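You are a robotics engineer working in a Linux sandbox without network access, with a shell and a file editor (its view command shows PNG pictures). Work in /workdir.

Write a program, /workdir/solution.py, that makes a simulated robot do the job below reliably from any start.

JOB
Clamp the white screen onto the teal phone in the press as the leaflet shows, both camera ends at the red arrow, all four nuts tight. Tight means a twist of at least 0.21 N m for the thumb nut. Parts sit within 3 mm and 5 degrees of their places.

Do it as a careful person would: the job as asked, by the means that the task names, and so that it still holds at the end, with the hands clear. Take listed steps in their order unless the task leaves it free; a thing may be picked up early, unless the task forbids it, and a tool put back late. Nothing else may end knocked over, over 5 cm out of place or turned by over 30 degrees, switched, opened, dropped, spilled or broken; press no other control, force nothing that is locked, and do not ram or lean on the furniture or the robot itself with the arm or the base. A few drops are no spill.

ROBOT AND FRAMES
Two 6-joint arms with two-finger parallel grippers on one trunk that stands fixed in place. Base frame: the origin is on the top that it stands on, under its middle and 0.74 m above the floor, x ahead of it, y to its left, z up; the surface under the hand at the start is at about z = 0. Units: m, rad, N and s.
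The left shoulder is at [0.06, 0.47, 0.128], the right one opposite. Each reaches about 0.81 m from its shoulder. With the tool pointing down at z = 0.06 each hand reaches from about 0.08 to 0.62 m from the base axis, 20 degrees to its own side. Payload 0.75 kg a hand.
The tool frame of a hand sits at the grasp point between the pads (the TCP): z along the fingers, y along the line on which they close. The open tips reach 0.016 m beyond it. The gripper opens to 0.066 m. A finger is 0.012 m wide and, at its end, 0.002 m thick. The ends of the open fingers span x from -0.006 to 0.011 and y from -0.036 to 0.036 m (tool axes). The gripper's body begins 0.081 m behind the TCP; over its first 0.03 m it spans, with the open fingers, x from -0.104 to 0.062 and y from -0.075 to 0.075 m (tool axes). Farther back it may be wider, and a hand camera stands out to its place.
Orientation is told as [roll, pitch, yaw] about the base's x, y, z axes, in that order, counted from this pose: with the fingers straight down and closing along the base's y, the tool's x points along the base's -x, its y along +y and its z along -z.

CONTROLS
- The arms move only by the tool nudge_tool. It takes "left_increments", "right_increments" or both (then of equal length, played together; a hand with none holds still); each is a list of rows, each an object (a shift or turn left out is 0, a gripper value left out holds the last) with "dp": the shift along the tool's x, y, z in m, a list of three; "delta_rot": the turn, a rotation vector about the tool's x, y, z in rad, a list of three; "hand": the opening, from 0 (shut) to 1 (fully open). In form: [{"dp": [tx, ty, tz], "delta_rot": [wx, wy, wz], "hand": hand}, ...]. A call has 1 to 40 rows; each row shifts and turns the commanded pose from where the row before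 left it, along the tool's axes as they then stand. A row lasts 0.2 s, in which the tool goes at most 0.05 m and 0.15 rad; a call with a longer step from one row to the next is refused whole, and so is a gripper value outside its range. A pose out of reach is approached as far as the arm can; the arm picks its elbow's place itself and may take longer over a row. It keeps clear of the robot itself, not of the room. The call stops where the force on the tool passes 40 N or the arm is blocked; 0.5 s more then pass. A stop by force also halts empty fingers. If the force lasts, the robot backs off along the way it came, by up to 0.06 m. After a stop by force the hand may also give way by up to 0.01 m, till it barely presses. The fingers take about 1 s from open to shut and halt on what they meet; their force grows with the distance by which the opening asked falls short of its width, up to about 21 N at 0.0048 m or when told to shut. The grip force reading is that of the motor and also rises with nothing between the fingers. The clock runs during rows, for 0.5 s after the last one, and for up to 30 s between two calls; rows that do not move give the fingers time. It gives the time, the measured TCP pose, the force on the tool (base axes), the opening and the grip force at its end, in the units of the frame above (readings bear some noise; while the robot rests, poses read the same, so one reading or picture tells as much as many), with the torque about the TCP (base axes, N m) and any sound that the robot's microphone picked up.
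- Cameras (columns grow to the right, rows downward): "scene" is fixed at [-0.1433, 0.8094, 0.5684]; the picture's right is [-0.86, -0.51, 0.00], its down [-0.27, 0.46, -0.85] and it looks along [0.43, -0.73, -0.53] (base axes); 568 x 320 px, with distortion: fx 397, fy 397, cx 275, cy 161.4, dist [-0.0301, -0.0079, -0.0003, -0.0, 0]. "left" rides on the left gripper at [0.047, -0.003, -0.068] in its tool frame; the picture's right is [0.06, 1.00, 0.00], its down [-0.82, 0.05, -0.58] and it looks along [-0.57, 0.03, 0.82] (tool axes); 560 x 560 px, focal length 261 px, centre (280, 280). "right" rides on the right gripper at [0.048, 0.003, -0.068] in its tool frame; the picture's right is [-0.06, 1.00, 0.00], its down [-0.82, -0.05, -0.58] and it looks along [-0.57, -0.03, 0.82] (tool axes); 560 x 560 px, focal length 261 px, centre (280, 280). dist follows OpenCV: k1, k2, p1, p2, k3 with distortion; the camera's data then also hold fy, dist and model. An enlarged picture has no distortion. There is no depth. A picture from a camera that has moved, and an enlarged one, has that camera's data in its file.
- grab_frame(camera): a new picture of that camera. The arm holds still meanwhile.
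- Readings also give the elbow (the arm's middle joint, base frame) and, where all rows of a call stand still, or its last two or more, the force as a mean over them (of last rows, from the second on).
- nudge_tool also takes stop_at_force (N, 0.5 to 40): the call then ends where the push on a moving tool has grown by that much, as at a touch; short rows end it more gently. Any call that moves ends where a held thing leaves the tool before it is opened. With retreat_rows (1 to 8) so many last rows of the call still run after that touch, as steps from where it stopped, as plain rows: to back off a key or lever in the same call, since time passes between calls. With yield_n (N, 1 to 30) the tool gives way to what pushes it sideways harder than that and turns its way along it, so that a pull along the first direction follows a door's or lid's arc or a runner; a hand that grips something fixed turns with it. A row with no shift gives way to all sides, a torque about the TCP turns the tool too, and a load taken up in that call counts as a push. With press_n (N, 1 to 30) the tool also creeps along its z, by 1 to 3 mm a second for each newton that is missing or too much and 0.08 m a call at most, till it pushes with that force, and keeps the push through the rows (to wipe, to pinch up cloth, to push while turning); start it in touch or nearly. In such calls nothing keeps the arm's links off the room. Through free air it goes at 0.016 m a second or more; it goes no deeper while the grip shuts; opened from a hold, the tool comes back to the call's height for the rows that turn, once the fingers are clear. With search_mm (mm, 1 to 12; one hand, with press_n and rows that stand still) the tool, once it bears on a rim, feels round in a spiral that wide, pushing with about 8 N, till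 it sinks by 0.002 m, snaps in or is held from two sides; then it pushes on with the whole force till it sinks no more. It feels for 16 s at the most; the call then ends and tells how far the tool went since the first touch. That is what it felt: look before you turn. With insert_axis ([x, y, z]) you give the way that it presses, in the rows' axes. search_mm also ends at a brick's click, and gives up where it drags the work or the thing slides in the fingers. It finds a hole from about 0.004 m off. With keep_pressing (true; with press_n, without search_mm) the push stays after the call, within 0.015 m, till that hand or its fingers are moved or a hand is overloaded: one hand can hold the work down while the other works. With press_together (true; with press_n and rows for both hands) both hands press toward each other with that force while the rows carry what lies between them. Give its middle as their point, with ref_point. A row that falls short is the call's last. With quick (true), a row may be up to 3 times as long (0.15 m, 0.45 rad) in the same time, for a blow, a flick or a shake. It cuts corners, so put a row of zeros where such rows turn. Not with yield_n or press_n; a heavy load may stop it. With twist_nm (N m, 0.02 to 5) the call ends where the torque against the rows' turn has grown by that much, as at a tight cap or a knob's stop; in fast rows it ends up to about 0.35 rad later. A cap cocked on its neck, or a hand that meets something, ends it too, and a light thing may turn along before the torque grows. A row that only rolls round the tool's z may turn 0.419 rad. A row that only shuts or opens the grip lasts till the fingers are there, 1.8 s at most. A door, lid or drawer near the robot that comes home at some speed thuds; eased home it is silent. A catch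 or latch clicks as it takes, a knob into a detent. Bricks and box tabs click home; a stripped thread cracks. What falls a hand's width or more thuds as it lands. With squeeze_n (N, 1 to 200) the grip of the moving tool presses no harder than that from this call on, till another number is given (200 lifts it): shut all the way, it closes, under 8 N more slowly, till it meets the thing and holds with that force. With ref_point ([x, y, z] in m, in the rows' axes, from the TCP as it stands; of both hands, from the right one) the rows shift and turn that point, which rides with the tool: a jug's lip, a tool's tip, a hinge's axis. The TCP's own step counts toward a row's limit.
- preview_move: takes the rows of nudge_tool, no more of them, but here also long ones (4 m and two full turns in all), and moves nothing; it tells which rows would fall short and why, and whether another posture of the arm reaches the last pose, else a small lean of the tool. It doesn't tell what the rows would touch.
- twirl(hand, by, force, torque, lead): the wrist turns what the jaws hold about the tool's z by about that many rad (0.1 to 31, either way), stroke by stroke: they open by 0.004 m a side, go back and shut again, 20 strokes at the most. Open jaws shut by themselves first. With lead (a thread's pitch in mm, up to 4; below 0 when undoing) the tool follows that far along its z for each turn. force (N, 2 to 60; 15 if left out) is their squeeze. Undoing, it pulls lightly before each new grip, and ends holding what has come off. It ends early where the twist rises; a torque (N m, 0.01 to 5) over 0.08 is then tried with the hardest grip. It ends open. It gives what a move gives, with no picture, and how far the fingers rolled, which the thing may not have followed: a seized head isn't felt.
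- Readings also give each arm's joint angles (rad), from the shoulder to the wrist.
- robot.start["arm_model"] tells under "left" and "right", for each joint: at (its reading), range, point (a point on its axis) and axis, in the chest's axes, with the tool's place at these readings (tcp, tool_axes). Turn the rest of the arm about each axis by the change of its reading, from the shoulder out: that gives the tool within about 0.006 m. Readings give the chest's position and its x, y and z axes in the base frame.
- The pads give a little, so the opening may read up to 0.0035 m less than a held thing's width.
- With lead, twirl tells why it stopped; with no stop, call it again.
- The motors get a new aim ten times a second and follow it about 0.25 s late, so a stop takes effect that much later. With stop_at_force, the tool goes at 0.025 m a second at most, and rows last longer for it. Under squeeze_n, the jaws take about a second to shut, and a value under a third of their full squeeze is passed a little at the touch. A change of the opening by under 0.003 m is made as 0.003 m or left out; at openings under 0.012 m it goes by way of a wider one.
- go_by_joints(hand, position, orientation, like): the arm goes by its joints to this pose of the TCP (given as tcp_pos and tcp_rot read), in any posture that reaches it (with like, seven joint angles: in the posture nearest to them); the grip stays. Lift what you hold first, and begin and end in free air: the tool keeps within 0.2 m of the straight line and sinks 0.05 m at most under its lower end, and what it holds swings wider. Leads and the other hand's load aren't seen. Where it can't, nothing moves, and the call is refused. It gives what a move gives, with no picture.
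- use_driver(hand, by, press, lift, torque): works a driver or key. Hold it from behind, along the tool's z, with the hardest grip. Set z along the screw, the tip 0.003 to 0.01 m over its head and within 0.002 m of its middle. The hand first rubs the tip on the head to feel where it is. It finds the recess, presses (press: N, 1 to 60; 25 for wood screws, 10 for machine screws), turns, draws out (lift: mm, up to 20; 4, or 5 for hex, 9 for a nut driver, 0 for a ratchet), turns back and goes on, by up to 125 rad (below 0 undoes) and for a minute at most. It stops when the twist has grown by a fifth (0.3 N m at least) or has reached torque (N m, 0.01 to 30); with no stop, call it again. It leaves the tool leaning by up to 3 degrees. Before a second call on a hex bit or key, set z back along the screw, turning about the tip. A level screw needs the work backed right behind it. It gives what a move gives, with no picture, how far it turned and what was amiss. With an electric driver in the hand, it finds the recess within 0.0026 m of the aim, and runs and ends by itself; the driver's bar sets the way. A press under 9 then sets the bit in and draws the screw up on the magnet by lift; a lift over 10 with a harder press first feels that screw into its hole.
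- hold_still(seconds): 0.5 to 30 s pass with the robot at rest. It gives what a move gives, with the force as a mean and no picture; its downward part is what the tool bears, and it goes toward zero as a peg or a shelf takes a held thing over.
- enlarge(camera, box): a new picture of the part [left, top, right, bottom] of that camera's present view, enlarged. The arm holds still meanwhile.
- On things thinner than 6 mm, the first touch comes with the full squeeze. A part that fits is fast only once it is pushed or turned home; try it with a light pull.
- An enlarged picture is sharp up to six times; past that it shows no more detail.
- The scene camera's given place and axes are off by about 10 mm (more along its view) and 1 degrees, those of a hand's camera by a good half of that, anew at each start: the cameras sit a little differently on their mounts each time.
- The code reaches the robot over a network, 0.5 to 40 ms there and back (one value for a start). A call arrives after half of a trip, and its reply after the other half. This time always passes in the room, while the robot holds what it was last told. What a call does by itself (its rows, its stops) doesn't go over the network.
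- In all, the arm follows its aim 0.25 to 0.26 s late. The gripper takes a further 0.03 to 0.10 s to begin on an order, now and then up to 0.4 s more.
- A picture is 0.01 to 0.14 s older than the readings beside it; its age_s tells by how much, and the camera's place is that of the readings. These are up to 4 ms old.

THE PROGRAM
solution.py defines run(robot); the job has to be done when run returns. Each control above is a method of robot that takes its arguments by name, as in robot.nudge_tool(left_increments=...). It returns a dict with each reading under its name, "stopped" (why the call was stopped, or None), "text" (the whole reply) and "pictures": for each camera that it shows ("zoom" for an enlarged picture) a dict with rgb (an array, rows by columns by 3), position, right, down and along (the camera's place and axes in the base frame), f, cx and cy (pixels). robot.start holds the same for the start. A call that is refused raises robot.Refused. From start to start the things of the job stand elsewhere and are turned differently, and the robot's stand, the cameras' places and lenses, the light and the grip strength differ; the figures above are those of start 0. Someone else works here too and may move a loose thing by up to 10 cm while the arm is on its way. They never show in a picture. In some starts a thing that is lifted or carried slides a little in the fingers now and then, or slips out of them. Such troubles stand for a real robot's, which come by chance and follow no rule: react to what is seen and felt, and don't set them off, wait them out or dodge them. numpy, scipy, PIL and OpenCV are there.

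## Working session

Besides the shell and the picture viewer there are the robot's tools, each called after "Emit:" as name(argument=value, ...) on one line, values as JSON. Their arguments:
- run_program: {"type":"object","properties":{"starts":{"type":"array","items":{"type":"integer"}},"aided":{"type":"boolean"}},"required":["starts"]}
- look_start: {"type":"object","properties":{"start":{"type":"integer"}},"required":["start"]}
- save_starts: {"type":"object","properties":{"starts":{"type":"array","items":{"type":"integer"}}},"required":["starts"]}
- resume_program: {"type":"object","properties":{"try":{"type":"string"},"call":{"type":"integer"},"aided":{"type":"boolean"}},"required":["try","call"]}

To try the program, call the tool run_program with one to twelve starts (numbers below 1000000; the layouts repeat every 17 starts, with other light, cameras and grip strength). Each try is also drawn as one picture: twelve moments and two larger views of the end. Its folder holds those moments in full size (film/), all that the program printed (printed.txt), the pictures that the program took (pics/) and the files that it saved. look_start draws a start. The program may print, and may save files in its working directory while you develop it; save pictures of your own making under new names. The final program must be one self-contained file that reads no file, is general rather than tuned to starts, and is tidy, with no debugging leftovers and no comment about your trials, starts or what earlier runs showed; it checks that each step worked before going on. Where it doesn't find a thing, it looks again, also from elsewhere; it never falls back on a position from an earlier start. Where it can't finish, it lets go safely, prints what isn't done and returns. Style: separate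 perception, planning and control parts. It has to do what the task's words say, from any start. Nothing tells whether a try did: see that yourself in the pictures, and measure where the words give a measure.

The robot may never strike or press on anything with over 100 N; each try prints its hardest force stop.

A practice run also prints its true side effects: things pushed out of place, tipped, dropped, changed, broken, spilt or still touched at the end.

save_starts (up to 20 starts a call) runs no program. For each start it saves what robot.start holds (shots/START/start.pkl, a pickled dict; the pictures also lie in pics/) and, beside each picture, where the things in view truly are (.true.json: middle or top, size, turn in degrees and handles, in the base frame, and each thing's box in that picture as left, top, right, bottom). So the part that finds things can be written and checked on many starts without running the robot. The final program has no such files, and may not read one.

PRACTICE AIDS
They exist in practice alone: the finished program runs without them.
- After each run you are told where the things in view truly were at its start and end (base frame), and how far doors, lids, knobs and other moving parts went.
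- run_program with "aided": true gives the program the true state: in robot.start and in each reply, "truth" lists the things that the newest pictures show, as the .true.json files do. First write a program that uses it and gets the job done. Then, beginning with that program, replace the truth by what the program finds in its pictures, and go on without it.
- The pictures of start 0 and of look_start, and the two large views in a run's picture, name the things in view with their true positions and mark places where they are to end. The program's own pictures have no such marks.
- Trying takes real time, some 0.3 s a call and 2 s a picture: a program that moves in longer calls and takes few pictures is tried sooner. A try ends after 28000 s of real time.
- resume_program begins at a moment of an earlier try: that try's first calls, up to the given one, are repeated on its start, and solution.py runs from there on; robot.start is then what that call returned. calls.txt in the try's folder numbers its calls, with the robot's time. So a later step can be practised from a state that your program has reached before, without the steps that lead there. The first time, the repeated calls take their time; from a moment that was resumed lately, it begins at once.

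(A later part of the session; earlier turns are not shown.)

```bash
cd /workdir; cat src/c_perception.py
```

```text
# ======================================================================================
# Perception
# ======================================================================================

def log_colours(rgb):
    """Redness, blueness and brightness, which a camera's cast and gain only shift."""
    logs = np.log(cv2.GaussianBlur(rgb.astype(np.float32), (0, 0), 0.7) + 8)
    return np.dstack([logs[..., 0] - logs[..., 1], logs[..., 2] - logs[..., 1], logs[..., 1]])


def label_colours(relative):
    """Names each pixel's colour, given relative to that of the table."""
    red, blue, bright = np.moveaxis(relative, -1, 0)
    rules = ((RED, (red > 0.5) & (blue > -0.4)),
             (YELLOW, (blue < -0.3) | ((blue < -0.15) & (bright > 0.25))),
             (BLUE, (blue > 0.52) & (blue > 0.25 - 0.4 * red)),
             (SLATE, (abs(red + 0.2) < 0.11) & (abs(blue - 0.3) < 0.085)
              & (abs(bright + 0.65) < 0.5)),
             (BLACK, (bright < -0.8) & (red > -0.85)),
             (CYAN, red < -1.45),
             (TEAL, (red < -0.6) & (blue < 0.45)),
             (TABLE, (abs(red) < 0.07) & (abs(blue + 0.02) < 0.075) & (bright > -0.8)),
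             (LIGHT, (abs(red + 0.05) < 0.1) & (abs(blue - 0.14) < 0.1) & (bright > -0.75)))
    return np.select([rule for _, rule in rules], [label for label, _ in rules], OTHER).astype("u1")


class View:
    """One picture of a hand camera, with the joint angles and finger gap it was taken at."""

    def __init__(self, picture, side, q, gap):
        self.rgb, self.side, self.q, self.gap = picture["rgb"], side, q, gap
        self.focal = picture["f"]
        self.centre = np.array([picture["cx"], picture["cy"]]) - 0.5
        self.size = np.array(self.rgb.shape[1::-1])
        self.image = self.labels = self.blocked = None
        self.levels = []

    def prepare(self, table_colour, mount=None):
        """Works out colours and edges; given the camera's mount, the fingers are blanked."""
        relative = log_colours(self.rgb) - table_colour
        self.labels = label_colours(relative)
        fingers = np.zeros(self.labels.shape, np.uint8)
        if mount is not None:
            for side in (1, -1):
                corners = transform(inv(mount), finger_corners(self.gap, side))
                corners[:, 2] = corners[:, 2].clip(8)
                cv2.fillConvexPoly(fingers, cv2.convexHull(self.project(corners).astype("i4")), 1)
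            reach = 2 * int(self.focal / 60) + 1
            fingers = cv2.dilate(fingers, np.ones((reach, reach))) & (relative[..., 2] < -0.8)
            fingers &= self.labels == BLACK
            fingers = cv2.dilate(cv2.morphologyEx(fingers, cv2.MORPH_OPEN, np.ones((3, 3))),
                                 np.ones((7, 7)))
        self.blocked = fingers > 0
        self.labels[self.blocked] = HIDDEN
        self.image = cv2.GaussianBlur(16 * np.sqrt(self.rgb.astype(np.float32) + 4), (0, 0), 0.7)
        gx, gy = (cv2.Sobel(self.image, -1, *order, scale=1 / 8) for order in ((1, 0), (0, 1)))
        gain = ~self.blocked / ((gx * gx + gy * gy).sum(2) + 20)
        layers = [(gx * gx - gy * gy).sum(2) * gain, (2 * gx * gy).sum(2) * gain]
        layers += [np.where(self.blocked, 0.35, self.labels == label) for label in range(HIDDEN)]
        stack = np.dstack(layers).astype(np.float32)
        self.levels = []
        for _ in range(6):
            level = cv2.copyMakeBorder(cv2.GaussianBlur(stack, (0, 0), 0.8), 1, 1, 1, 1,
                                       cv2.BORDER_CONSTANT)
            level[[0, -1], :, 2:] = level[:, [0, -1], 2:] = 0.3
            self.levels.append(level.astype(np.float16))
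            stack = cv2.pyrDown(stack)
            stack[..., :2] *= 1.7
        return self

    def project(self, points):
        return points[..., :2] / np.maximum(points[..., 2:], 1) * self.focal + self.centre

    def rays(self, pixels):
        return np.c_[(pixels - self.centre) / self.focal, np.ones(len(pixels))]

    def shows(self, points):
        """Which points, in the camera's frame, lie in the picture and clear of the fingers."""
        pixels = self.project(points)
        inside = (points[:, 2] > 10) & ((pixels > 3) & (pixels < self.size - 4)).all(1)
        x, y = pixels[inside].round().astype(int).T
        inside[inside] = ~self.blocked[y, x]
        return inside

    def look_up(self, level, poses, points, layers):
        """Each layer's values where the points land under each of many poses."""
        stack, values = self.levels[level], []
        for some in np.array_split(poses, 1 + len(poses) // 3000):
            turned = points @ some[:, :3, :3].transpose(0, 2, 1)
            pixels = self.project(turned + some[:, None, :3, 3])
            x, y = ((pixels[..., k] / 2 ** level + 1.5).clip(0, stack.shape[1 - k] - 1).astype(int)
                    for k in (0, 1))
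            values.append([stack[y, x, layer] for layer in layers])
        return np.concatenate(values, axis=1, dtype=np.float32)

    def normals(self, place, edges):
        """The pixels of edge points and the unit normals of the edges there."""
        points = transform(place, edges[:, :3])
        pixels = self.project(points)
        along = self.project(points + 0.1 * edges[:, 3:] @ place[:3, :3].T) - pixels
        along /= norm(along, axis=1, keepdims=True) + 1e-9
        return pixels, np.c_[-along[:, 1], along[:, 0]]

    def nearest_edges(self, pixels, normals, reach):
        """How far along each normal the likeliest edge lies, and whether there is one."""
        steps = np.arange(-reach - 2, reach + 3)
        along = np.c_[normals[:, 1], -normals[:, 0]]
        profile = 0
        for offset in (-1.5, -0.5, 0.5, 1.5):
            spots = ((pixels + offset * along)[:, None] + steps[:, None] * normals[:, None])
            profile += cv2.remap(self.image, spots.astype(np.float32), None, cv2.INTER_LINEAR,
                                 borderMode=cv2.BORDER_REPLICATE)
        slope = norm(profile[:, 2:] - profile[:, :-2], axis=2) / 14
        before, middle, after = slope[:, :-2], slope[:, 1:-1], slope[:, 2:]
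        weight = ((middle >= before) & (middle > after) & (middle > 1.6)) * np.sqrt(
            middle.clip(0, 12)) * np.exp(-(steps[2:-2] / (0.8 * reach + 0.5)) ** 2)
        best = np.arange(len(pixels)), weight.argmax(1)
        bend = np.minimum(before[best] - 2 * middle[best] + after[best], -1e-6)
        offsets = best[1] - reach + (0.5 * (before[best] - after[best]) / bend).clip(-1, 1)
        return offsets, weight[best] > 0


@dataclass
class Sighting:
    """A thing's pose in a camera's frame, and how well the picture bears it out."""
    place: np.ndarray
    information: np.ndarray
    support: float
    colour: float
    seen: float
    merit: float

    def good(self, seen=0.2, support=0.5):
        return self.support > support and self.colour > 0.55 and self.seen >= seen


class Matcher:
    """Finds a shape in a view near an expected pose: first by sampling, then by its edges.

    `screens` lists the shapes that may hide it, each with its pose in the camera's frame.
    """

    def __init__(self, view, shape, screens=()):
        self.view, self.shape = view, shape
        self.screens = [(screen, inv(place)) for screen, place in screens]
        self.random = np.random.default_rng(0)

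    def visible(self, place):
        """The edge points and patches in sight, and their share of those facing the camera."""
        eye = inv(place)[:3, 3]
        edges = self.shape.edges_from(eye)
        patches = self.shape.patches
        clear_of_face = patches + 2 * (eye - patches) / norm(eye - patches, axis=1, keepdims=True)
        facing = ~np.r_[self.shape.hides(eye, edges[:, :3], -0.1),
                        self.shape.hides(eye, clear_of_face, 0.5)]
        points = transform(place, np.r_[edges[:, :3], patches])
        shown = facing & self.view.shows(points)
        nearer = points * (1 - 2.5 / norm(points, axis=1, keepdims=True))
        for screen, into in self.screens:
            shown[shown] = ~screen.hides(into[:3, 3], transform(into, nearer[shown]), 1.0)
        count = len(edges)
        return edges[shown[:count]], shown[count:], shown[:count].sum() / facing[:count].sum()

    def jacobian(self, place, points, normals):
        """How far points move along the normals, in pixels, with a twist of the shape."""
        seen = transform(place, points)
        slope = np.c_[normals, -(normals * seen[:, :2]).sum(1) / seen[:, 2]]
        slope = slope * self.view.focal / seen[:, 2:] @ place[:3, :3]
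        return np.c_[slope, np.cross(points, slope)]

    def sample(self, place, root, edges, patches):
        """Anneals a crowd of poses over ever sharper maps; returns a few distinct leaders."""
        view = self.view
        edges = edges[::1 + len(edges) // 130]
        pixels, normals = view.normals(place, edges)
        motion = self.jacobian(place, edges[:, :3], normals) @ root
        _, strength, axes = np.linalg.svd(motion / np.sqrt(len(edges)), full_matrices=False)
        strength = np.maximum(strength, 1e-6)
        root = root @ axes.T
        double = np.c_[normals[:, 0] ** 2 - normals[:, 1] ** 2, 2 * normals.prod(1)]
        coarsest = np.log2(max(1.0, min(strength[0] / 2, norm(np.ptp(pixels, axis=0)) / 24)))
        first = min(int(round(coarsest)), len(view.levels) - 1)
        crowd = np.r_[np.zeros((1, 6)), 1.2 * self.random.standard_normal((2500, 6))]
        for level in (first, *range(first, -1, -1)):
            twists = crowd @ root.T
            poses = np.tile(np.eye(4), (len(crowd), 1, 1))
            poses[:, :3, :3] = Rotation.from_rotvec(twists[:, 3:]).as_matrix()
            poses[:, :3, 3] = twists[:, :3]
            poses = place @ poses
            cosine, sine = view.look_up(level, poses, edges[:, :3], (0, 1))
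            score = (cosine * double[:, 0] + sine * double[:, 1]).mean(1)
            if patches.any():
                score += 0.5 * view.look_up(level, poses, self.shape.patches[patches],
                                            [2 + self.shape.colours[patches]])[0].mean(1)
            order = np.argsort(0.004 * (crowd ** 2).sum(1) - score)
            leaders = []
            while len(order) and len(leaders) < 30:
                leaders.append(order[0])
                apart = norm((crowd[order] - crowd[order[0]]) * strength, axis=1)
                order = order[apart > 0.8 * 2 ** level]
            spread = np.minimum(0.6 * 2 ** level / strength, 0.6)
            best = poses[leaders]
            crowd = np.repeat(crowd[leaders], 40, axis=0)
            jitter = spread * self.random.standard_normal(crowd.shape)
            jitter[::40] = 0
            crowd += jitter
        return best[[k for k in (0, 1, 4, 12) if k < len(best)]]

    def refine(self, place, expected, prior):
        """Pulls the shape's edges onto the picture's, with `prior` holding it to `expected`."""
        view = self.view
        for reach in (4, 3, 2, 2):
            if reach != 3:
                edges, patches, seen = self.visible(place)
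            if len(edges) < 12:
                return None
            points = edges[:, :3]
            pixels, normals = view.normals(place, edges)
            offsets, found = view.nearest_edges(pixels, normals, reach)
            targets = pixels + offsets[:, None] * normals
            for _ in range(3):
                misses = ((targets - view.project(transform(place, points))) * normals).sum(1)
                weights = found / (1 + (misses / (0.4 + 0.15 * reach)) ** 2) ** 2
                weights *= 16 * min(1.0, 30 / len(edges))
                jacobian = self.jacobian(place, points, normals)
                information = jacobian.T @ (jacobian * weights[:, None])
                strayed = to_twist(inv(expected) @ place)
                place = place @ from_twist(np.linalg.solve(
                    information + prior, jacobian.T @ (weights * misses) - prior @ strayed))
        support = np.mean(found & (abs(misses) < 0.7 + view.focal / 2500))
        colour = 1.0
        if patches.sum() > 3:
            x, y = view.project(transform(place, self.shape.patches[patches])).round().T
            shown = view.labels[y.clip(0, view.size[1] - 1).astype(int),
                                x.clip(0, view.size[0] - 1).astype(int)]
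            wanted = self.shape.colours[patches]
            in_shade = ((wanted == BLUE) & np.isin(shown, (SLATE, BLACK))
                        | (wanted == LIGHT) & (shown == TABLE))
            colour = np.mean((shown == wanted) + 0.5 * in_shade)
        merit = (support + 0.5 * colour) * seen ** 0.15 - 0.004 * strayed @ prior @ strayed
        return Sighting(place, information, support, colour, seen, merit)

    def locate(self, expected, covariance):
        """The best sighting, given the covariance of the twist from the expected pose."""
        edges, patches, _ = self.visible(expected)
        if len(edges) < 12:
            return None
        covariance = covariance + 1e-9 * np.eye(6)
        starts = self.sample(expected, np.linalg.cholesky(covariance), edges, patches)
        return best_of(self.refine(start, expected, inv(covariance)) for start in starts)


def best_of(sightings):
    return max((s for s in sightings if s is not None), key=lambda s: s.merit, default=None)


def spread(shift, lift, tilt, yaw):
    """The covariance of a twist with these standard deviations."""
    return np.diag(np.square([shift, shift, lift, tilt, tilt, yaw]))


def adjoint(matrix):
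    """Carries twists from the frame that `matrix` places into the frame it is placed in."""
    rotation = matrix[:3, :3]
    return np.block([[rotation, np.cross(matrix[:3, 3], rotation.T).T],
                     [np.zeros((3, 3)), rotation]])


def on_plane(camera, rays, height):
    """Where a camera's rays meet a level plane; those that miss it land far away."""
    ways = rays @ camera[:3, :3].T
    return camera[:3, 3] + ways * (height - camera[2, 3]) / np.minimum(ways[:, 2:], -1e-3)


def in_workspace(points):
    return (abs(points[..., 0] - 300) < 420) & (abs(points[..., 1]) < 660)


def overlooks(camera, points, reach):
    """Which points lie near enough to a camera, and steeply enough under it, to be judged."""
    ways = camera[:3, 3] - points
    return norm(ways, axis=-1) < np.minimum(reach, ways[..., 2] / 0.42)


def table_colour_of(views, cameras):
    """The table's colour as one camera renders it."""
    samples = []
    for view, camera in zip(views, cameras):
        pixels = grid(range(4, view.size[0], 8), range(4, view.size[1], 8))
        ground = on_plane(camera, view.rays(pixels), 0)
        x, y = pixels[(abs(ground[:, 0] - 250) < 230) & (abs(ground[:, 1]) < 500)].astype(int).T
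        colours = log_colours(view.rgb)[y, x]
        samples.append(colours[(colours[:, 2] > np.log(80)) & (abs(colours[:, 0] - 0.05) < 0.2)
                               & (abs(colours[:, 1] + 0.2) < 0.22)])
    return np.median(np.vstack(samples), axis=0)


def guesses(view, camera, kind, height, allowed, grounds):
    """Level poses at which a view's colours suggest a thing of this kind, with their scores.

    `allowed` tells for an array of points whether the thing's anchor may be there, and `grounds`
    are the colours that it may lie on.
    """
    (anchor, colour), shape = kind.anchor, kind.shape
    step, reach = np.clip(kind.radius / 18, 2.0, 8), 480 if kind in SMALL else 620
    spots = on_plane(camera, view.rays(np.argwhere(view.labels == colour)[:, ::-1]),
                     height + anchor[2])
    spots = spots[in_workspace(spots) & overlooks(camera, spots, reach)]
    spots = np.unique((spots / step).round(), axis=0) * step
    spots = spots[allowed(spots), :2]
    if not len(spots):
        return []
    count = int(np.clip(kind.period * kind.radius / 6, 1, 90))
    turns = np.array([level_pose(0, 0, height, kind.period * k / count) for k in range(count)])
    poses = np.repeat(turns[None], len(spots), axis=0)
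    poses[..., :2, 3] = spots[:, None] - turns[:, :2, :3] @ anchor
    poses = poses.reshape(-1, 4, 4)
    upper = ~shape.hides(np.array([0, 0, 1e4]), shape.patches, -0.1)
    level = 0 if kind in SMALL else 1
    scores = view.look_up(level, inv(camera) @ poses, shape.patches[upper],
                          [2 + shape.colours[upper]])[0].mean(1)
    poses, scores = poses[scores > 0.15], scores[scores > 0.15]
    around = view.look_up(level, inv(camera) @ poses, kind.surroundings, np.add(grounds, 2))
    scores = np.sqrt(scores) * (0.25 + 0.75 * around.max(0).mean(1))
    order = np.argsort(-scores)
    order = order[scores[order] > (0.6 if kind in SMALL else 0.3)]
    found = []
    while len(order) and len(found) < 6:
        found.append((scores[order[0]], poses[order[0]]))
        order = order[norm(poses[order, :2, 3] - poses[order[0], :2, 3], axis=1)
                      > min(kind.radius + 6, 40)]
    return found


class Calibration:
    """A Kalman filter over where the hands and cameras truly are, and over the press's place.

    Each arm has offsets on its joints, a give under its own weight, a twist of its stand and a
    twist of its camera's mount.
    """

    ARM_SPREAD = np.r_[0.03, 0.02, 0.02, 0.06, 0.06, 0.06, 0.002, 0.003, 0.015, 0.015,
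                       5, 5, 4, 0.008, 0.008, 0.01, 4.5, 4.5, 6.5, 0.012, 0.012, 0.012]
    JITTER = spread(0.3, 0.3, 0.0016, 0.0012)

    def __init__(self, linkages, mounts):
        self.linkages, self.mounts = linkages, mounts
        size = len(self.ARM_SPREAD)
        self.slots = {side: slice(3 + k * size, 3 + (k + 1) * size)
                      for k, side in enumerate(mounts)}
        self.state = np.zeros(3 + 2 * size)
        self.covariance = np.diag(np.r_[0, 0, 0, self.ARM_SPREAD, self.ARM_SPREAD] ** 2)

    def _errors(self, side, q, state):
        values = (self.state if state is None else state)[self.slots[side]]
        linkage = self.linkages[side]
        offsets = values[:6] + np.r_[0, values[6:10] * linkage.gravity_torques(q), 0]
        return offsets, pose(linkage.shoulder) @ from_twist(values[10:16]) @ pose(-linkage.shoulder)

    def tool(self, side, q, state=None):
        offsets, stand = self._errors(side, q, state)
        return stand @ self.linkages[side].forward(q + offsets)

    def joints(self, side, tool):
        """The joint readings at which the tool truly has this pose, or None."""
        _, stand = self._errors(side, np.zeros(6), None)
        q = self.linkages[side].inverse(inv(stand) @ tool)
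        return None if q is None else q - self._errors(side, q, None)[0]

    def shoulder(self, side):
        return self.linkages[side].shoulder + self.state[self.slots[side]][10:13]

    def mount(self, side, state=None):
        values = (self.state if state is None else state)[self.slots[side]]
        return self.mounts[side] @ from_twist(values[16:])

    def camera(self, view, state=None):
        return self.tool(view.side, view.q, state) @ self.mount(view.side, state)

    def press(self, state=None):
        x, y, yaw = (self.state if state is None else state)[:3]
        return level_pose(x, y, 0, yaw)

    def loosen_press(self, shift, yaw, place=None):
        """Allows for the press having moved, to about `place` if that is given."""
        if place is not None:
            self.state[:3] = (*place[:2, 3], yaw_of(place))
        self.covariance[:3, :3] += np.diag(np.square([shift, shift, yaw]))

    def _linearise(self, predict, state):
        expected = predict(state)
        steps = 1e-5 * np.eye(len(state))
        back = inv(expected)
        return expected, np.array([to_twist(back @ predict(state + s)) for s in steps]).T / 1e-5

    def expect(self, side, predict):
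        """A predicted pose in the camera's frame, its covariance, and the part due to jitter."""
        expected, jacobian = self._linearise(predict, self.state)
        carry = adjoint(inv(self.mount(side) @ expected))
        jitter = carry @ self.JITTER @ carry.T
        return expected, jacobian @ self.covariance @ jacobian.T + jitter, jitter

    def learn(self, predict, sighting, jitter):
        noise = inv(sighting.information + 1e-4 * np.eye(6)) + jitter
        state = self.state
        for _ in range(3):
            expected, jacobian = self._linearise(predict, state)
            surprise = to_twist(inv(expected) @ sighting.place) + jacobian @ (state - self.state)
            cross = self.covariance @ jacobian.T
            gain = cross @ inv(jacobian @ cross + noise)
            state = self.state + gain @ surprise
        keep = np.eye(len(state)) - gain @ jacobian
        self.state = state
        self.covariance = keep @ self.covariance @ keep.T + gain @ noise @ gain.T
```

```bash
cd /workdir; cat src/d_world.py
```

```text
@dataclass(eq=False)
class Part:
    """A thing of the job: loose at `place`, fitted at `seat` in the press's frame, or in the
    fingers at `hold` in the tool's frame."""
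    kind: Kind
    place: np.ndarray
    seat: np.ndarray = None
    hold: np.ndarray = None

    def fallen(self):
        """Whether it leans, or lies on something else than such things do at first."""
        return tilt_of(self.place) > 0.05 or abs(self.place[2, 3] - self.kind.rest) > 4

    def tipped(self):
        return self.place[2, 2] < 0.5


class World:
    """What the robot believes about the press and the parts, kept up from pictures."""

    def __init__(self, calibration):
        self.calibration = calibration
        self.table_colours = {}
        self.fixtures = {STAND: np.eye(4)}
        self.parts, self.forgotten = [], []
        self.has_press = False

    def prepare(self, view):
        return view.prepare(self.table_colours[view.side], self.calibration.mount(view.side))

    def carried(self):
        return next((part for part in self.parts if part.hold is not None), None)

    def loose(self, kind):
        return [part for part in self.parts
                if part.seat is None and part.hold is None and part.kind is kind]

    def fitted(self, kind=None):
        return [part for part in self.parts if part.seat is not None and kind in (None, part.kind)]

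    def free_seats(self, kind):
        return [seat for seat in seats_of(kind)
                if all(norm((part.seat - seat)[:2, 3]) > 20 for part in self.fitted(kind))]

    def missing(self, kind):
        return len(self.free_seats(kind)) > len(self.loose(kind))

    def forget(self, kind):
        self.forgotten = self.loose(kind)
        self.parts = [part for part in self.parts if part not in self.forgotten]

    def place_of(self, part):
        return part.place if part.seat is None else self.calibration.press() @ part.seat

    def things(self, without=()):
        """The kind and pose of everything that stands on the table."""
        things = [*self.fixtures.items(), *((part.kind, self.place_of(part)) for part in self.parts
                                            if part.hold is None and part not in without)]
        if self.has_press and BASE not in without:
            things.append((BASE, self.calibration.press()))
        return things

    def room_at(self, points, without=()):
        """How far points are from the things on the table; negative inside one."""
        return np.min([kind.shape.distance(transform(inv(place), points))
                       for kind, place in self.things(without)], axis=0)

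    def matcher(self, view, shape, without=()):
        """A matcher that knows what is in the way."""
        into, part = inv(self.calibration.camera(view)), self.carried()
        screens = [(kind.shape, into @ place) for kind, place in self.things(without)]
        if part:
            screens.append((part.kind.shape, inv(self.calibration.mount(view.side)) @ part.hold))
        return Matcher(view, shape, screens)

    def candidates(self, views, kind, height, without=(), grounds=(TABLE, CYAN)):
        """Guesses at a kind over several views, best first, clear of what is known to be there."""
        things = [(other.shape, inv(place)) for other, place in self.things(without)]
        found = []
        for view in views:
            camera = self.calibration.camera(view)

            def allowed(points):
                return ~np.any([shape.hides(transform(into, camera[:3, 3]),
                                            transform(into, points), 2.0)
                                for shape, into in things], axis=0)
            found += [(score - norm(place[:3, 3] - camera[:3, 3]) / 2000, place, view)
                      for score, place in guesses(view, camera, kind, height, allowed, grounds)]
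        return [entry[1:] for entry in sorted(found, key=lambda entry: -entry[0])]

    def learn_mount(self, view):
        """Learns where a camera sits on its hand from how it sees the fingers."""
        def predict(state):
            return inv(self.calibration.mount(view.side, state))
        view.prepare(self.table_colours[view.side])
        expected, covariance, _ = self.calibration.expect(view.side, predict)
        sighting = Matcher(view, fingers_shape(view.gap)).locate(expected, covariance)
        if sighting is not None and sighting.good():
            self.calibration.learn(predict, sighting, spread(0.1, 0.1, 0.002, 0.002))

    def _press_from(self, view):
        calibration = self.calibration
        return lambda state: inv(calibration.camera(view, state)) @ calibration.press(state)

    def sight_press(self, view):
        """The press's pose as this view has it, or None; the calibration learns from it."""
        predict = self._press_from(view)
        expected, covariance, jitter = self.calibration.expect(view.side, predict)
        shape = CLOSED_PRESS if self.fitted(PLATE) else BASE.shape
        sighting = self.matcher(view, shape, [BASE]).locate(expected, 2 * covariance)
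        if sighting is None or not sighting.good(0.1, 0.6):
            return None
        self.calibration.learn(predict, sighting, jitter)
        return self.calibration.camera(view) @ sighting.place

    def hides_press(self, view):
        """Whether the fingers and other things leave too little of the bare press to be found."""
        place = self._press_from(view)(None)
        return self.matcher(view, BASE.shape, [BASE]).visible(place)[2] < 0.2

    def find_press(self, views):
        """Looks for the bare press anywhere in these views."""
        for place, view in self.candidates(views, BASE, 0)[:8]:
            camera = self.calibration.camera(view)
            _, covariance, _ = self.calibration.expect(
                view.side, lambda state: inv(self.calibration.camera(view, state)) @ place)
            matcher = self.matcher(view, BASE.shape)
            sighting = best_of(matcher.locate(inv(camera) @ place @ level_pose(0, 0, 0, turn),
                                              0.3 * covariance + spread(6, 3, 0.01, 0.06))
                               for turn in (0, np.pi))
            if sighting and sighting.good(0.4, 0.6):
                self.calibration.loosen_press(100, 0.5, camera @ sighting.place)
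                predict = self._press_from(view)
                self.calibration.learn(predict, sighting,
                                       self.calibration.expect(view.side, predict)[2])
                self.has_press = True
                return True
        return False

    def find_arrow(self, views):
        """Turns the press's frame so that -x is the end where these views show the red arrow."""
        votes = 0.0
        for view, end in itertools.product(views, (1, -1)):
            place = inv(self.calibration.camera(view)) @ self.calibration.press()
            spots = np.c_[ARROW * end, np.full(len(ARROW), BASE_TOP)]
            votes += end * view.look_up(0, place[None], spots, [2 + RED])[0].mean()
        if votes < 0:
            turned = self.calibration.press() @ level_pose(0, 0, 0, np.pi)
            self.calibration.loosen_press(0, 0, turned)
        return abs(votes) > 1.5

    def find_leaflet(self, views):
        """Looks for the leaflet's board, which faces the robot and has to be kept clear of."""
        found, shape = self.fixtures.pop(LEAFLET, None), LEAFLET.shape
        poses = np.array([level_pose(x, y, 0, yaw) for x in range(400, 760, 10)
                          for y in range(-280, 290, 16) for yaw in np.arange(-0.6, 0.61, 0.06)])
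        intos = [inv(self.calibration.camera(view)) for view in views]
        scores = sum(view.look_up(2, into @ poses, shape.patches, [2 + shape.colours])[0].mean(1)
                     for view, into in zip(views, intos))
        place, best = poses[scores.argmax()], 0.0
        for view in views:
            sighting = self.sight(view, LEAFLET, [place], spread(9, 3, 0.015, 0.04))
            if sighting and sighting.seen * sighting.support > best:
                best = sighting.seen * sighting.support
                found = levelled(sighting.place, 0)
        if found is not None:
            self.fixtures[LEAFLET] = found
        return found is not None

    def find_mat(self, views):
        """Looks for the mat under the phone's parts, where nothing else should be set down."""
        spots = grid(range(0, 700, 10), range(-640, 641, 10))
        votes = sum(view.look_up(0, inv(self.calibration.camera(view))[None],
                                 np.c_[spots, np.full(len(spots), 4)], [2 + CYAN])[0, 0] > 0.7
                    for view in views)
        spots = spots[votes > 1]
        if len(spots) > 100:
            spots = spots[norm(spots - np.median(spots, axis=0), axis=1) < 240]
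            middle, (length, width), angle = cv2.minAreaRect(spots.astype(np.float32))
            yaw = np.radians(angle if length > width else angle + 90)
            self.fixtures[MAT] = level_pose(*middle, 0, yaw)

    def sight(self, view, kind, places, covariance, without=()):
        """The best sighting of a thing near any of these poses, in the base frame, or None.

        The covariance is along the base frame's axes.
        """
        matcher, camera = self.matcher(view, kind.shape, without), self.calibration.camera(view)
        turns = [adjoint(pose(rotation=place[:3, :3].T)) for place in places]
        sighting = best_of(matcher.locate(inv(camera) @ place, turn @ covariance @ turn.T)
                           for place, turn in zip(places, turns))
        if sighting is None or not sighting.good(support=0.42):
            return None
        sighting.place = camera @ sighting.place
        return sighting

    def sight_loose(self, view, part):
        """A sighting of a loose part about where and how it is believed to lie, or None."""
        kind = part.kind
        if not part.tipped():
            return self.sight(view, kind, lookalikes(kind, part.place),
                              spread(2, 1.5, 0.012, kind.spin(2)), [part])
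        sighting = self.sight(view, kind, [part.place], spread(3, 1.5, 0.06, 0.15), [part])
        if sighting:
            sighting.merit += 0.2  # Its faces look alike, so another attitude must do far better.
        return sighting

    def sight_fallen(self, view, part):
        """A sighting of a loose part near its place, however it lies there, or None."""
        kind, places = part.kind, lookalikes(part.kind, part.place)
        if kind not in SMALL:
            return self.sight(view, kind, places, spread(8, 8, 0.15, 0.1), [part])
        foot, sightings = kind.foot(part.place), []
        for attitude, lean in itertools.product(attitudes(kind), (0.02, 0.15)):
            places = [kind.set_at(foot, rot_z(yaw) @ attitude) for yaw in np.arange(
                0, TURN if abs(attitude[2, 2]) < 0.9 else kind.period or 0.1, TURN / 12)]
            sighting = self.sight(view, kind, places, spread(3.5, 2, lean, 0.2), [part])
            if (sighting and sighting.good(0.5, 0.7)
                    and kind.bottom(sighting.place) > max(foot[2] - 8, -4)
                    and self.room_at(transform(sighting.place, [kind.middle]), [part]) > 3):
                sightings.append(sighting)
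        return best_of(sightings)

    def examine(self, view, part):
        """Measures in a close view where and how a loose part lies; False if it is not there."""
        kind, sighting = part.kind, self.sight_loose(view, part)
        if (sighting is None or sighting.support < (0.85 if kind in SMALL else 0.75)
                or abs((sighting.place - part.place)[2, 3]) > 3):
            note("DOUBT", kind.name, show(sighting))
            sighting = best_of([sighting, self.sight_fallen(view, part)])
            note("FOUND", show(sighting), sighting and (kind.foot(sighting.place), sighting.place[2, :3]))
        if sighting is None or sighting.support < 0.6:
            return False
        part.place = settled(kind, nearest_turn(kind, sighting.place, part.place))
        return True

    def suspects(self, view, kind):
        """Poses at which a view suggests a fallen thing, on the table or on anything else."""
        grounds, places = [label for label in range(HIDDEN) if label != kind.anchor[1]], []
        step, count = (7, 3) if kind in SMALL else (14, 1)
        for height in range(0, 57, step):
            for place, _ in self.candidates([view], kind, height, (), grounds)[:count]:
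                under, over = self.room_at(place[:3, 3] + np.outer((-4, 4), (0, 0, 1)))
                if kind not in SMALL or (over > 0 and (under < 0 or height == 0)
                                         and not self.explains(view, kind, place)):
                    places.append(place)
        return places

    def explains(self, view, kind, place):
        """Whether a known thing of this kind stands on the line of sight through a pose."""
        eye = self.calibration.camera(view)[:3, 3]
        beyond = eye + 2 * (transform(place, [kind.anchor[0]]) - eye)
        return any(kind.shape.hides(transform(into, eye), transform(into, beyond), 1.0)[0]
                   for into in (inv(other) for same, other in self.things() if same is kind))

    def adopt(self, part):
        """Takes in a part that has been found, loose or in a seat; False if it is known already."""
        kind, foot = part.kind, part.kind.foot(part.place)
        if any(other.kind is kind and norm(kind.foot(self.place_of(other)) - foot) < 14
               for other in self.parts):
            return False
        for seat in self.free_seats(kind):
            goal = self.calibration.press() @ seat
            offset = inv(goal) @ nearest_turn(kind, part.place, goal)
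            if norm(offset[:2, 3]) < 2.8 and abs(yaw_of(offset)) < 0.08 and not part.tipped():
                part.seat = raised(seat, offset[2, 3]) if kind is NUT else seat
        self.parts.append(part)
        return True

    def sight_held(self, view):
        """Measures how the carried part sits in the fingers; False if it is not to be seen."""
        part, mount = self.carried(), self.calibration.mount(view.side)
        kind, matcher = part.kind, Matcher(view, part.kind.shape)
        sighting = None
        for covariance in (spread(1.5, 1.5, 0.025, kind.spin(2)), spread(4, 5, 0.12, kind.spin(4))):
            sighting = best_of([sighting, matcher.locate(inv(mount) @ part.hold, covariance)])
            if sighting and sighting.support > 0.85:
                break
        if sighting is None or sighting.seen < 0.2 or sighting.support < 0.5:
            return False
        part.hold = mount @ sighting.place
        return True

    def sight_stud(self, view, seat):
        """The press's pose, shifted to agree with how this view shows the stud under a seat."""
        camera, press = self.calibration.camera(view), self.calibration.press()
        stud = press @ level_pose(*seat[:2, 3])
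        sighting = self.matcher(view, STUD_END, [BASE]).locate(inv(camera) @ stud,
                                                              spread(1.2, 0.4, 0.001, 0.001))
        if sighting is None or not sighting.good(0.3, 0.6):
            return None
        top = (0, 0, STUD_TOP)
        return shifted(press, transform(camera @ sighting.place, top) - transform(stud, top))

    def sight_nut(self, view, nut):
        """Measures a nut's place on its stud, and its height and turn there; False if unseen."""
        camera, place = self.calibration.camera(view), self.place_of(nut)
        matcher = Matcher(view, NUT.shape)
        sighting = best_of(matcher.locate(inv(camera) @ place @ level_pose(0, 0, -0.5, turn),
                                          spread(1.8, 1.2, 0.012, 0.09))
                           for turn in (0, 0.17, 0.35))
        if sighting is None or sighting.seen < 0.3 or sighting.support < 0.5:
            return False
        nut.place = levelled(camera @ sighting.place)
        nut.seat = level_pose(*nut.seat[:2, 3], nut.place[2, 3],
                              yaw_of(inv(self.calibration.press()) @ nut.place))
        return True

    def in_plain_sight(self, view, part):
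        camera = self.calibration.camera(view)
        if not overlooks(camera, part.place[:3, 3], 330):
            return False
        _, _, share = self.matcher(view, part.kind.shape, [part]).visible(inv(camera) @ part.place)
        return share > 0.9

    def scan(self, views, kind):
        """Brings the loose things of a kind up to date from these views, but for fallen ones."""
        known, found = [part for part in self.loose(kind) if not part.fallen()], []
        fallen = [part.place for part in self.loose(kind) if part.fallen()]
        for place, view in self.candidates(views, kind, kind.rest, known)[:30]:
            eye = self.calibration.camera(view)[:3, 3]
            sight_line = place[:3, 3] - eye
            if any(norm(np.cross(other[:3, 3] - eye, sight_line)) / norm(sight_line)
                   < kind.radius + 0.02 * norm(sight_line) for other in found):
                continue
            starts = lookalikes(kind, place)
            if kind is BLOCK:
                starts += lookalikes(kind, place @ level_pose(0, 0, 0, TURN / 8))
            starts += [part.place for part in known if overlaps(kind, part.place, place)]
            covariance = spread(3, 2, 0.012, kind.spin(6, 0.25))
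            sighting = self.sight(view, kind, starts, covariance, known)
            if sighting and sighting.seen > 0.5:
                place = levelled(sighting.place, kind.rest)
                if (not any(overlaps(kind, other, place) for other in found + fallen)
                        and self.room_at(transform(place, [kind.middle]), known) > 5):
                    found.append(place)
                if kind not in SMALL:
                    break
        for part in known:
            same = [k for k, place in enumerate(found) if overlaps(kind, part.place, place)]
            plain = [view for view in views if self.in_plain_sight(view, part)]
            if same:
                part.place = nearest_turn(kind, found.pop(same[0]), part.place)
            elif found and kind not in SMALL or plain and not self.sight_loose(plain[0], part):
                self.parts.remove(part)
        self.parts += [Part(kind, place) for place in found]


def overlaps(kind, place, other):
    return norm((kind.foot(place) - kind.foot(other))[:2]) < min(kind.radius + 6, 40)


def settled(kind, place):
    """A pose made to rest on a level surface, unless it clearly leans."""
    rotation = at_rest(kind, place[:3, :3])
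    if norm(rotation[2] - place[2, :3]) > (0.05 if kind not in SMALL else 0.1):
        return place
    return pose(transform(place, kind.middle) - rotation @ kind.middle, rotation)


def lookalikes(kind, place):
    """A pose, and those turns of it that differ only in detail."""
    count = {BLOCK: 4, PHONE: 2, SCREEN: 2}.get(kind, 1)
    return [place @ level_pose(0, 0, 0, k * TURN / count) for k in range(count)]


def nearest_turn(kind, place, like):
    """Of the poses in which a thing looks as at `place`, the one turned most like `like`."""
    if kind is SLEEVE and place[:3, 2] @ like[:3, 2] < 0:
        place = place @ pose((0, 0, SLEEVE_HEIGHT), rot_y(np.pi))
    turn = wrap(yaw_of(inv(place) @ like))
    return place @ level_pose(0, 0, 0, turn - wrap(turn, kind.period) if kind.period else turn)
```

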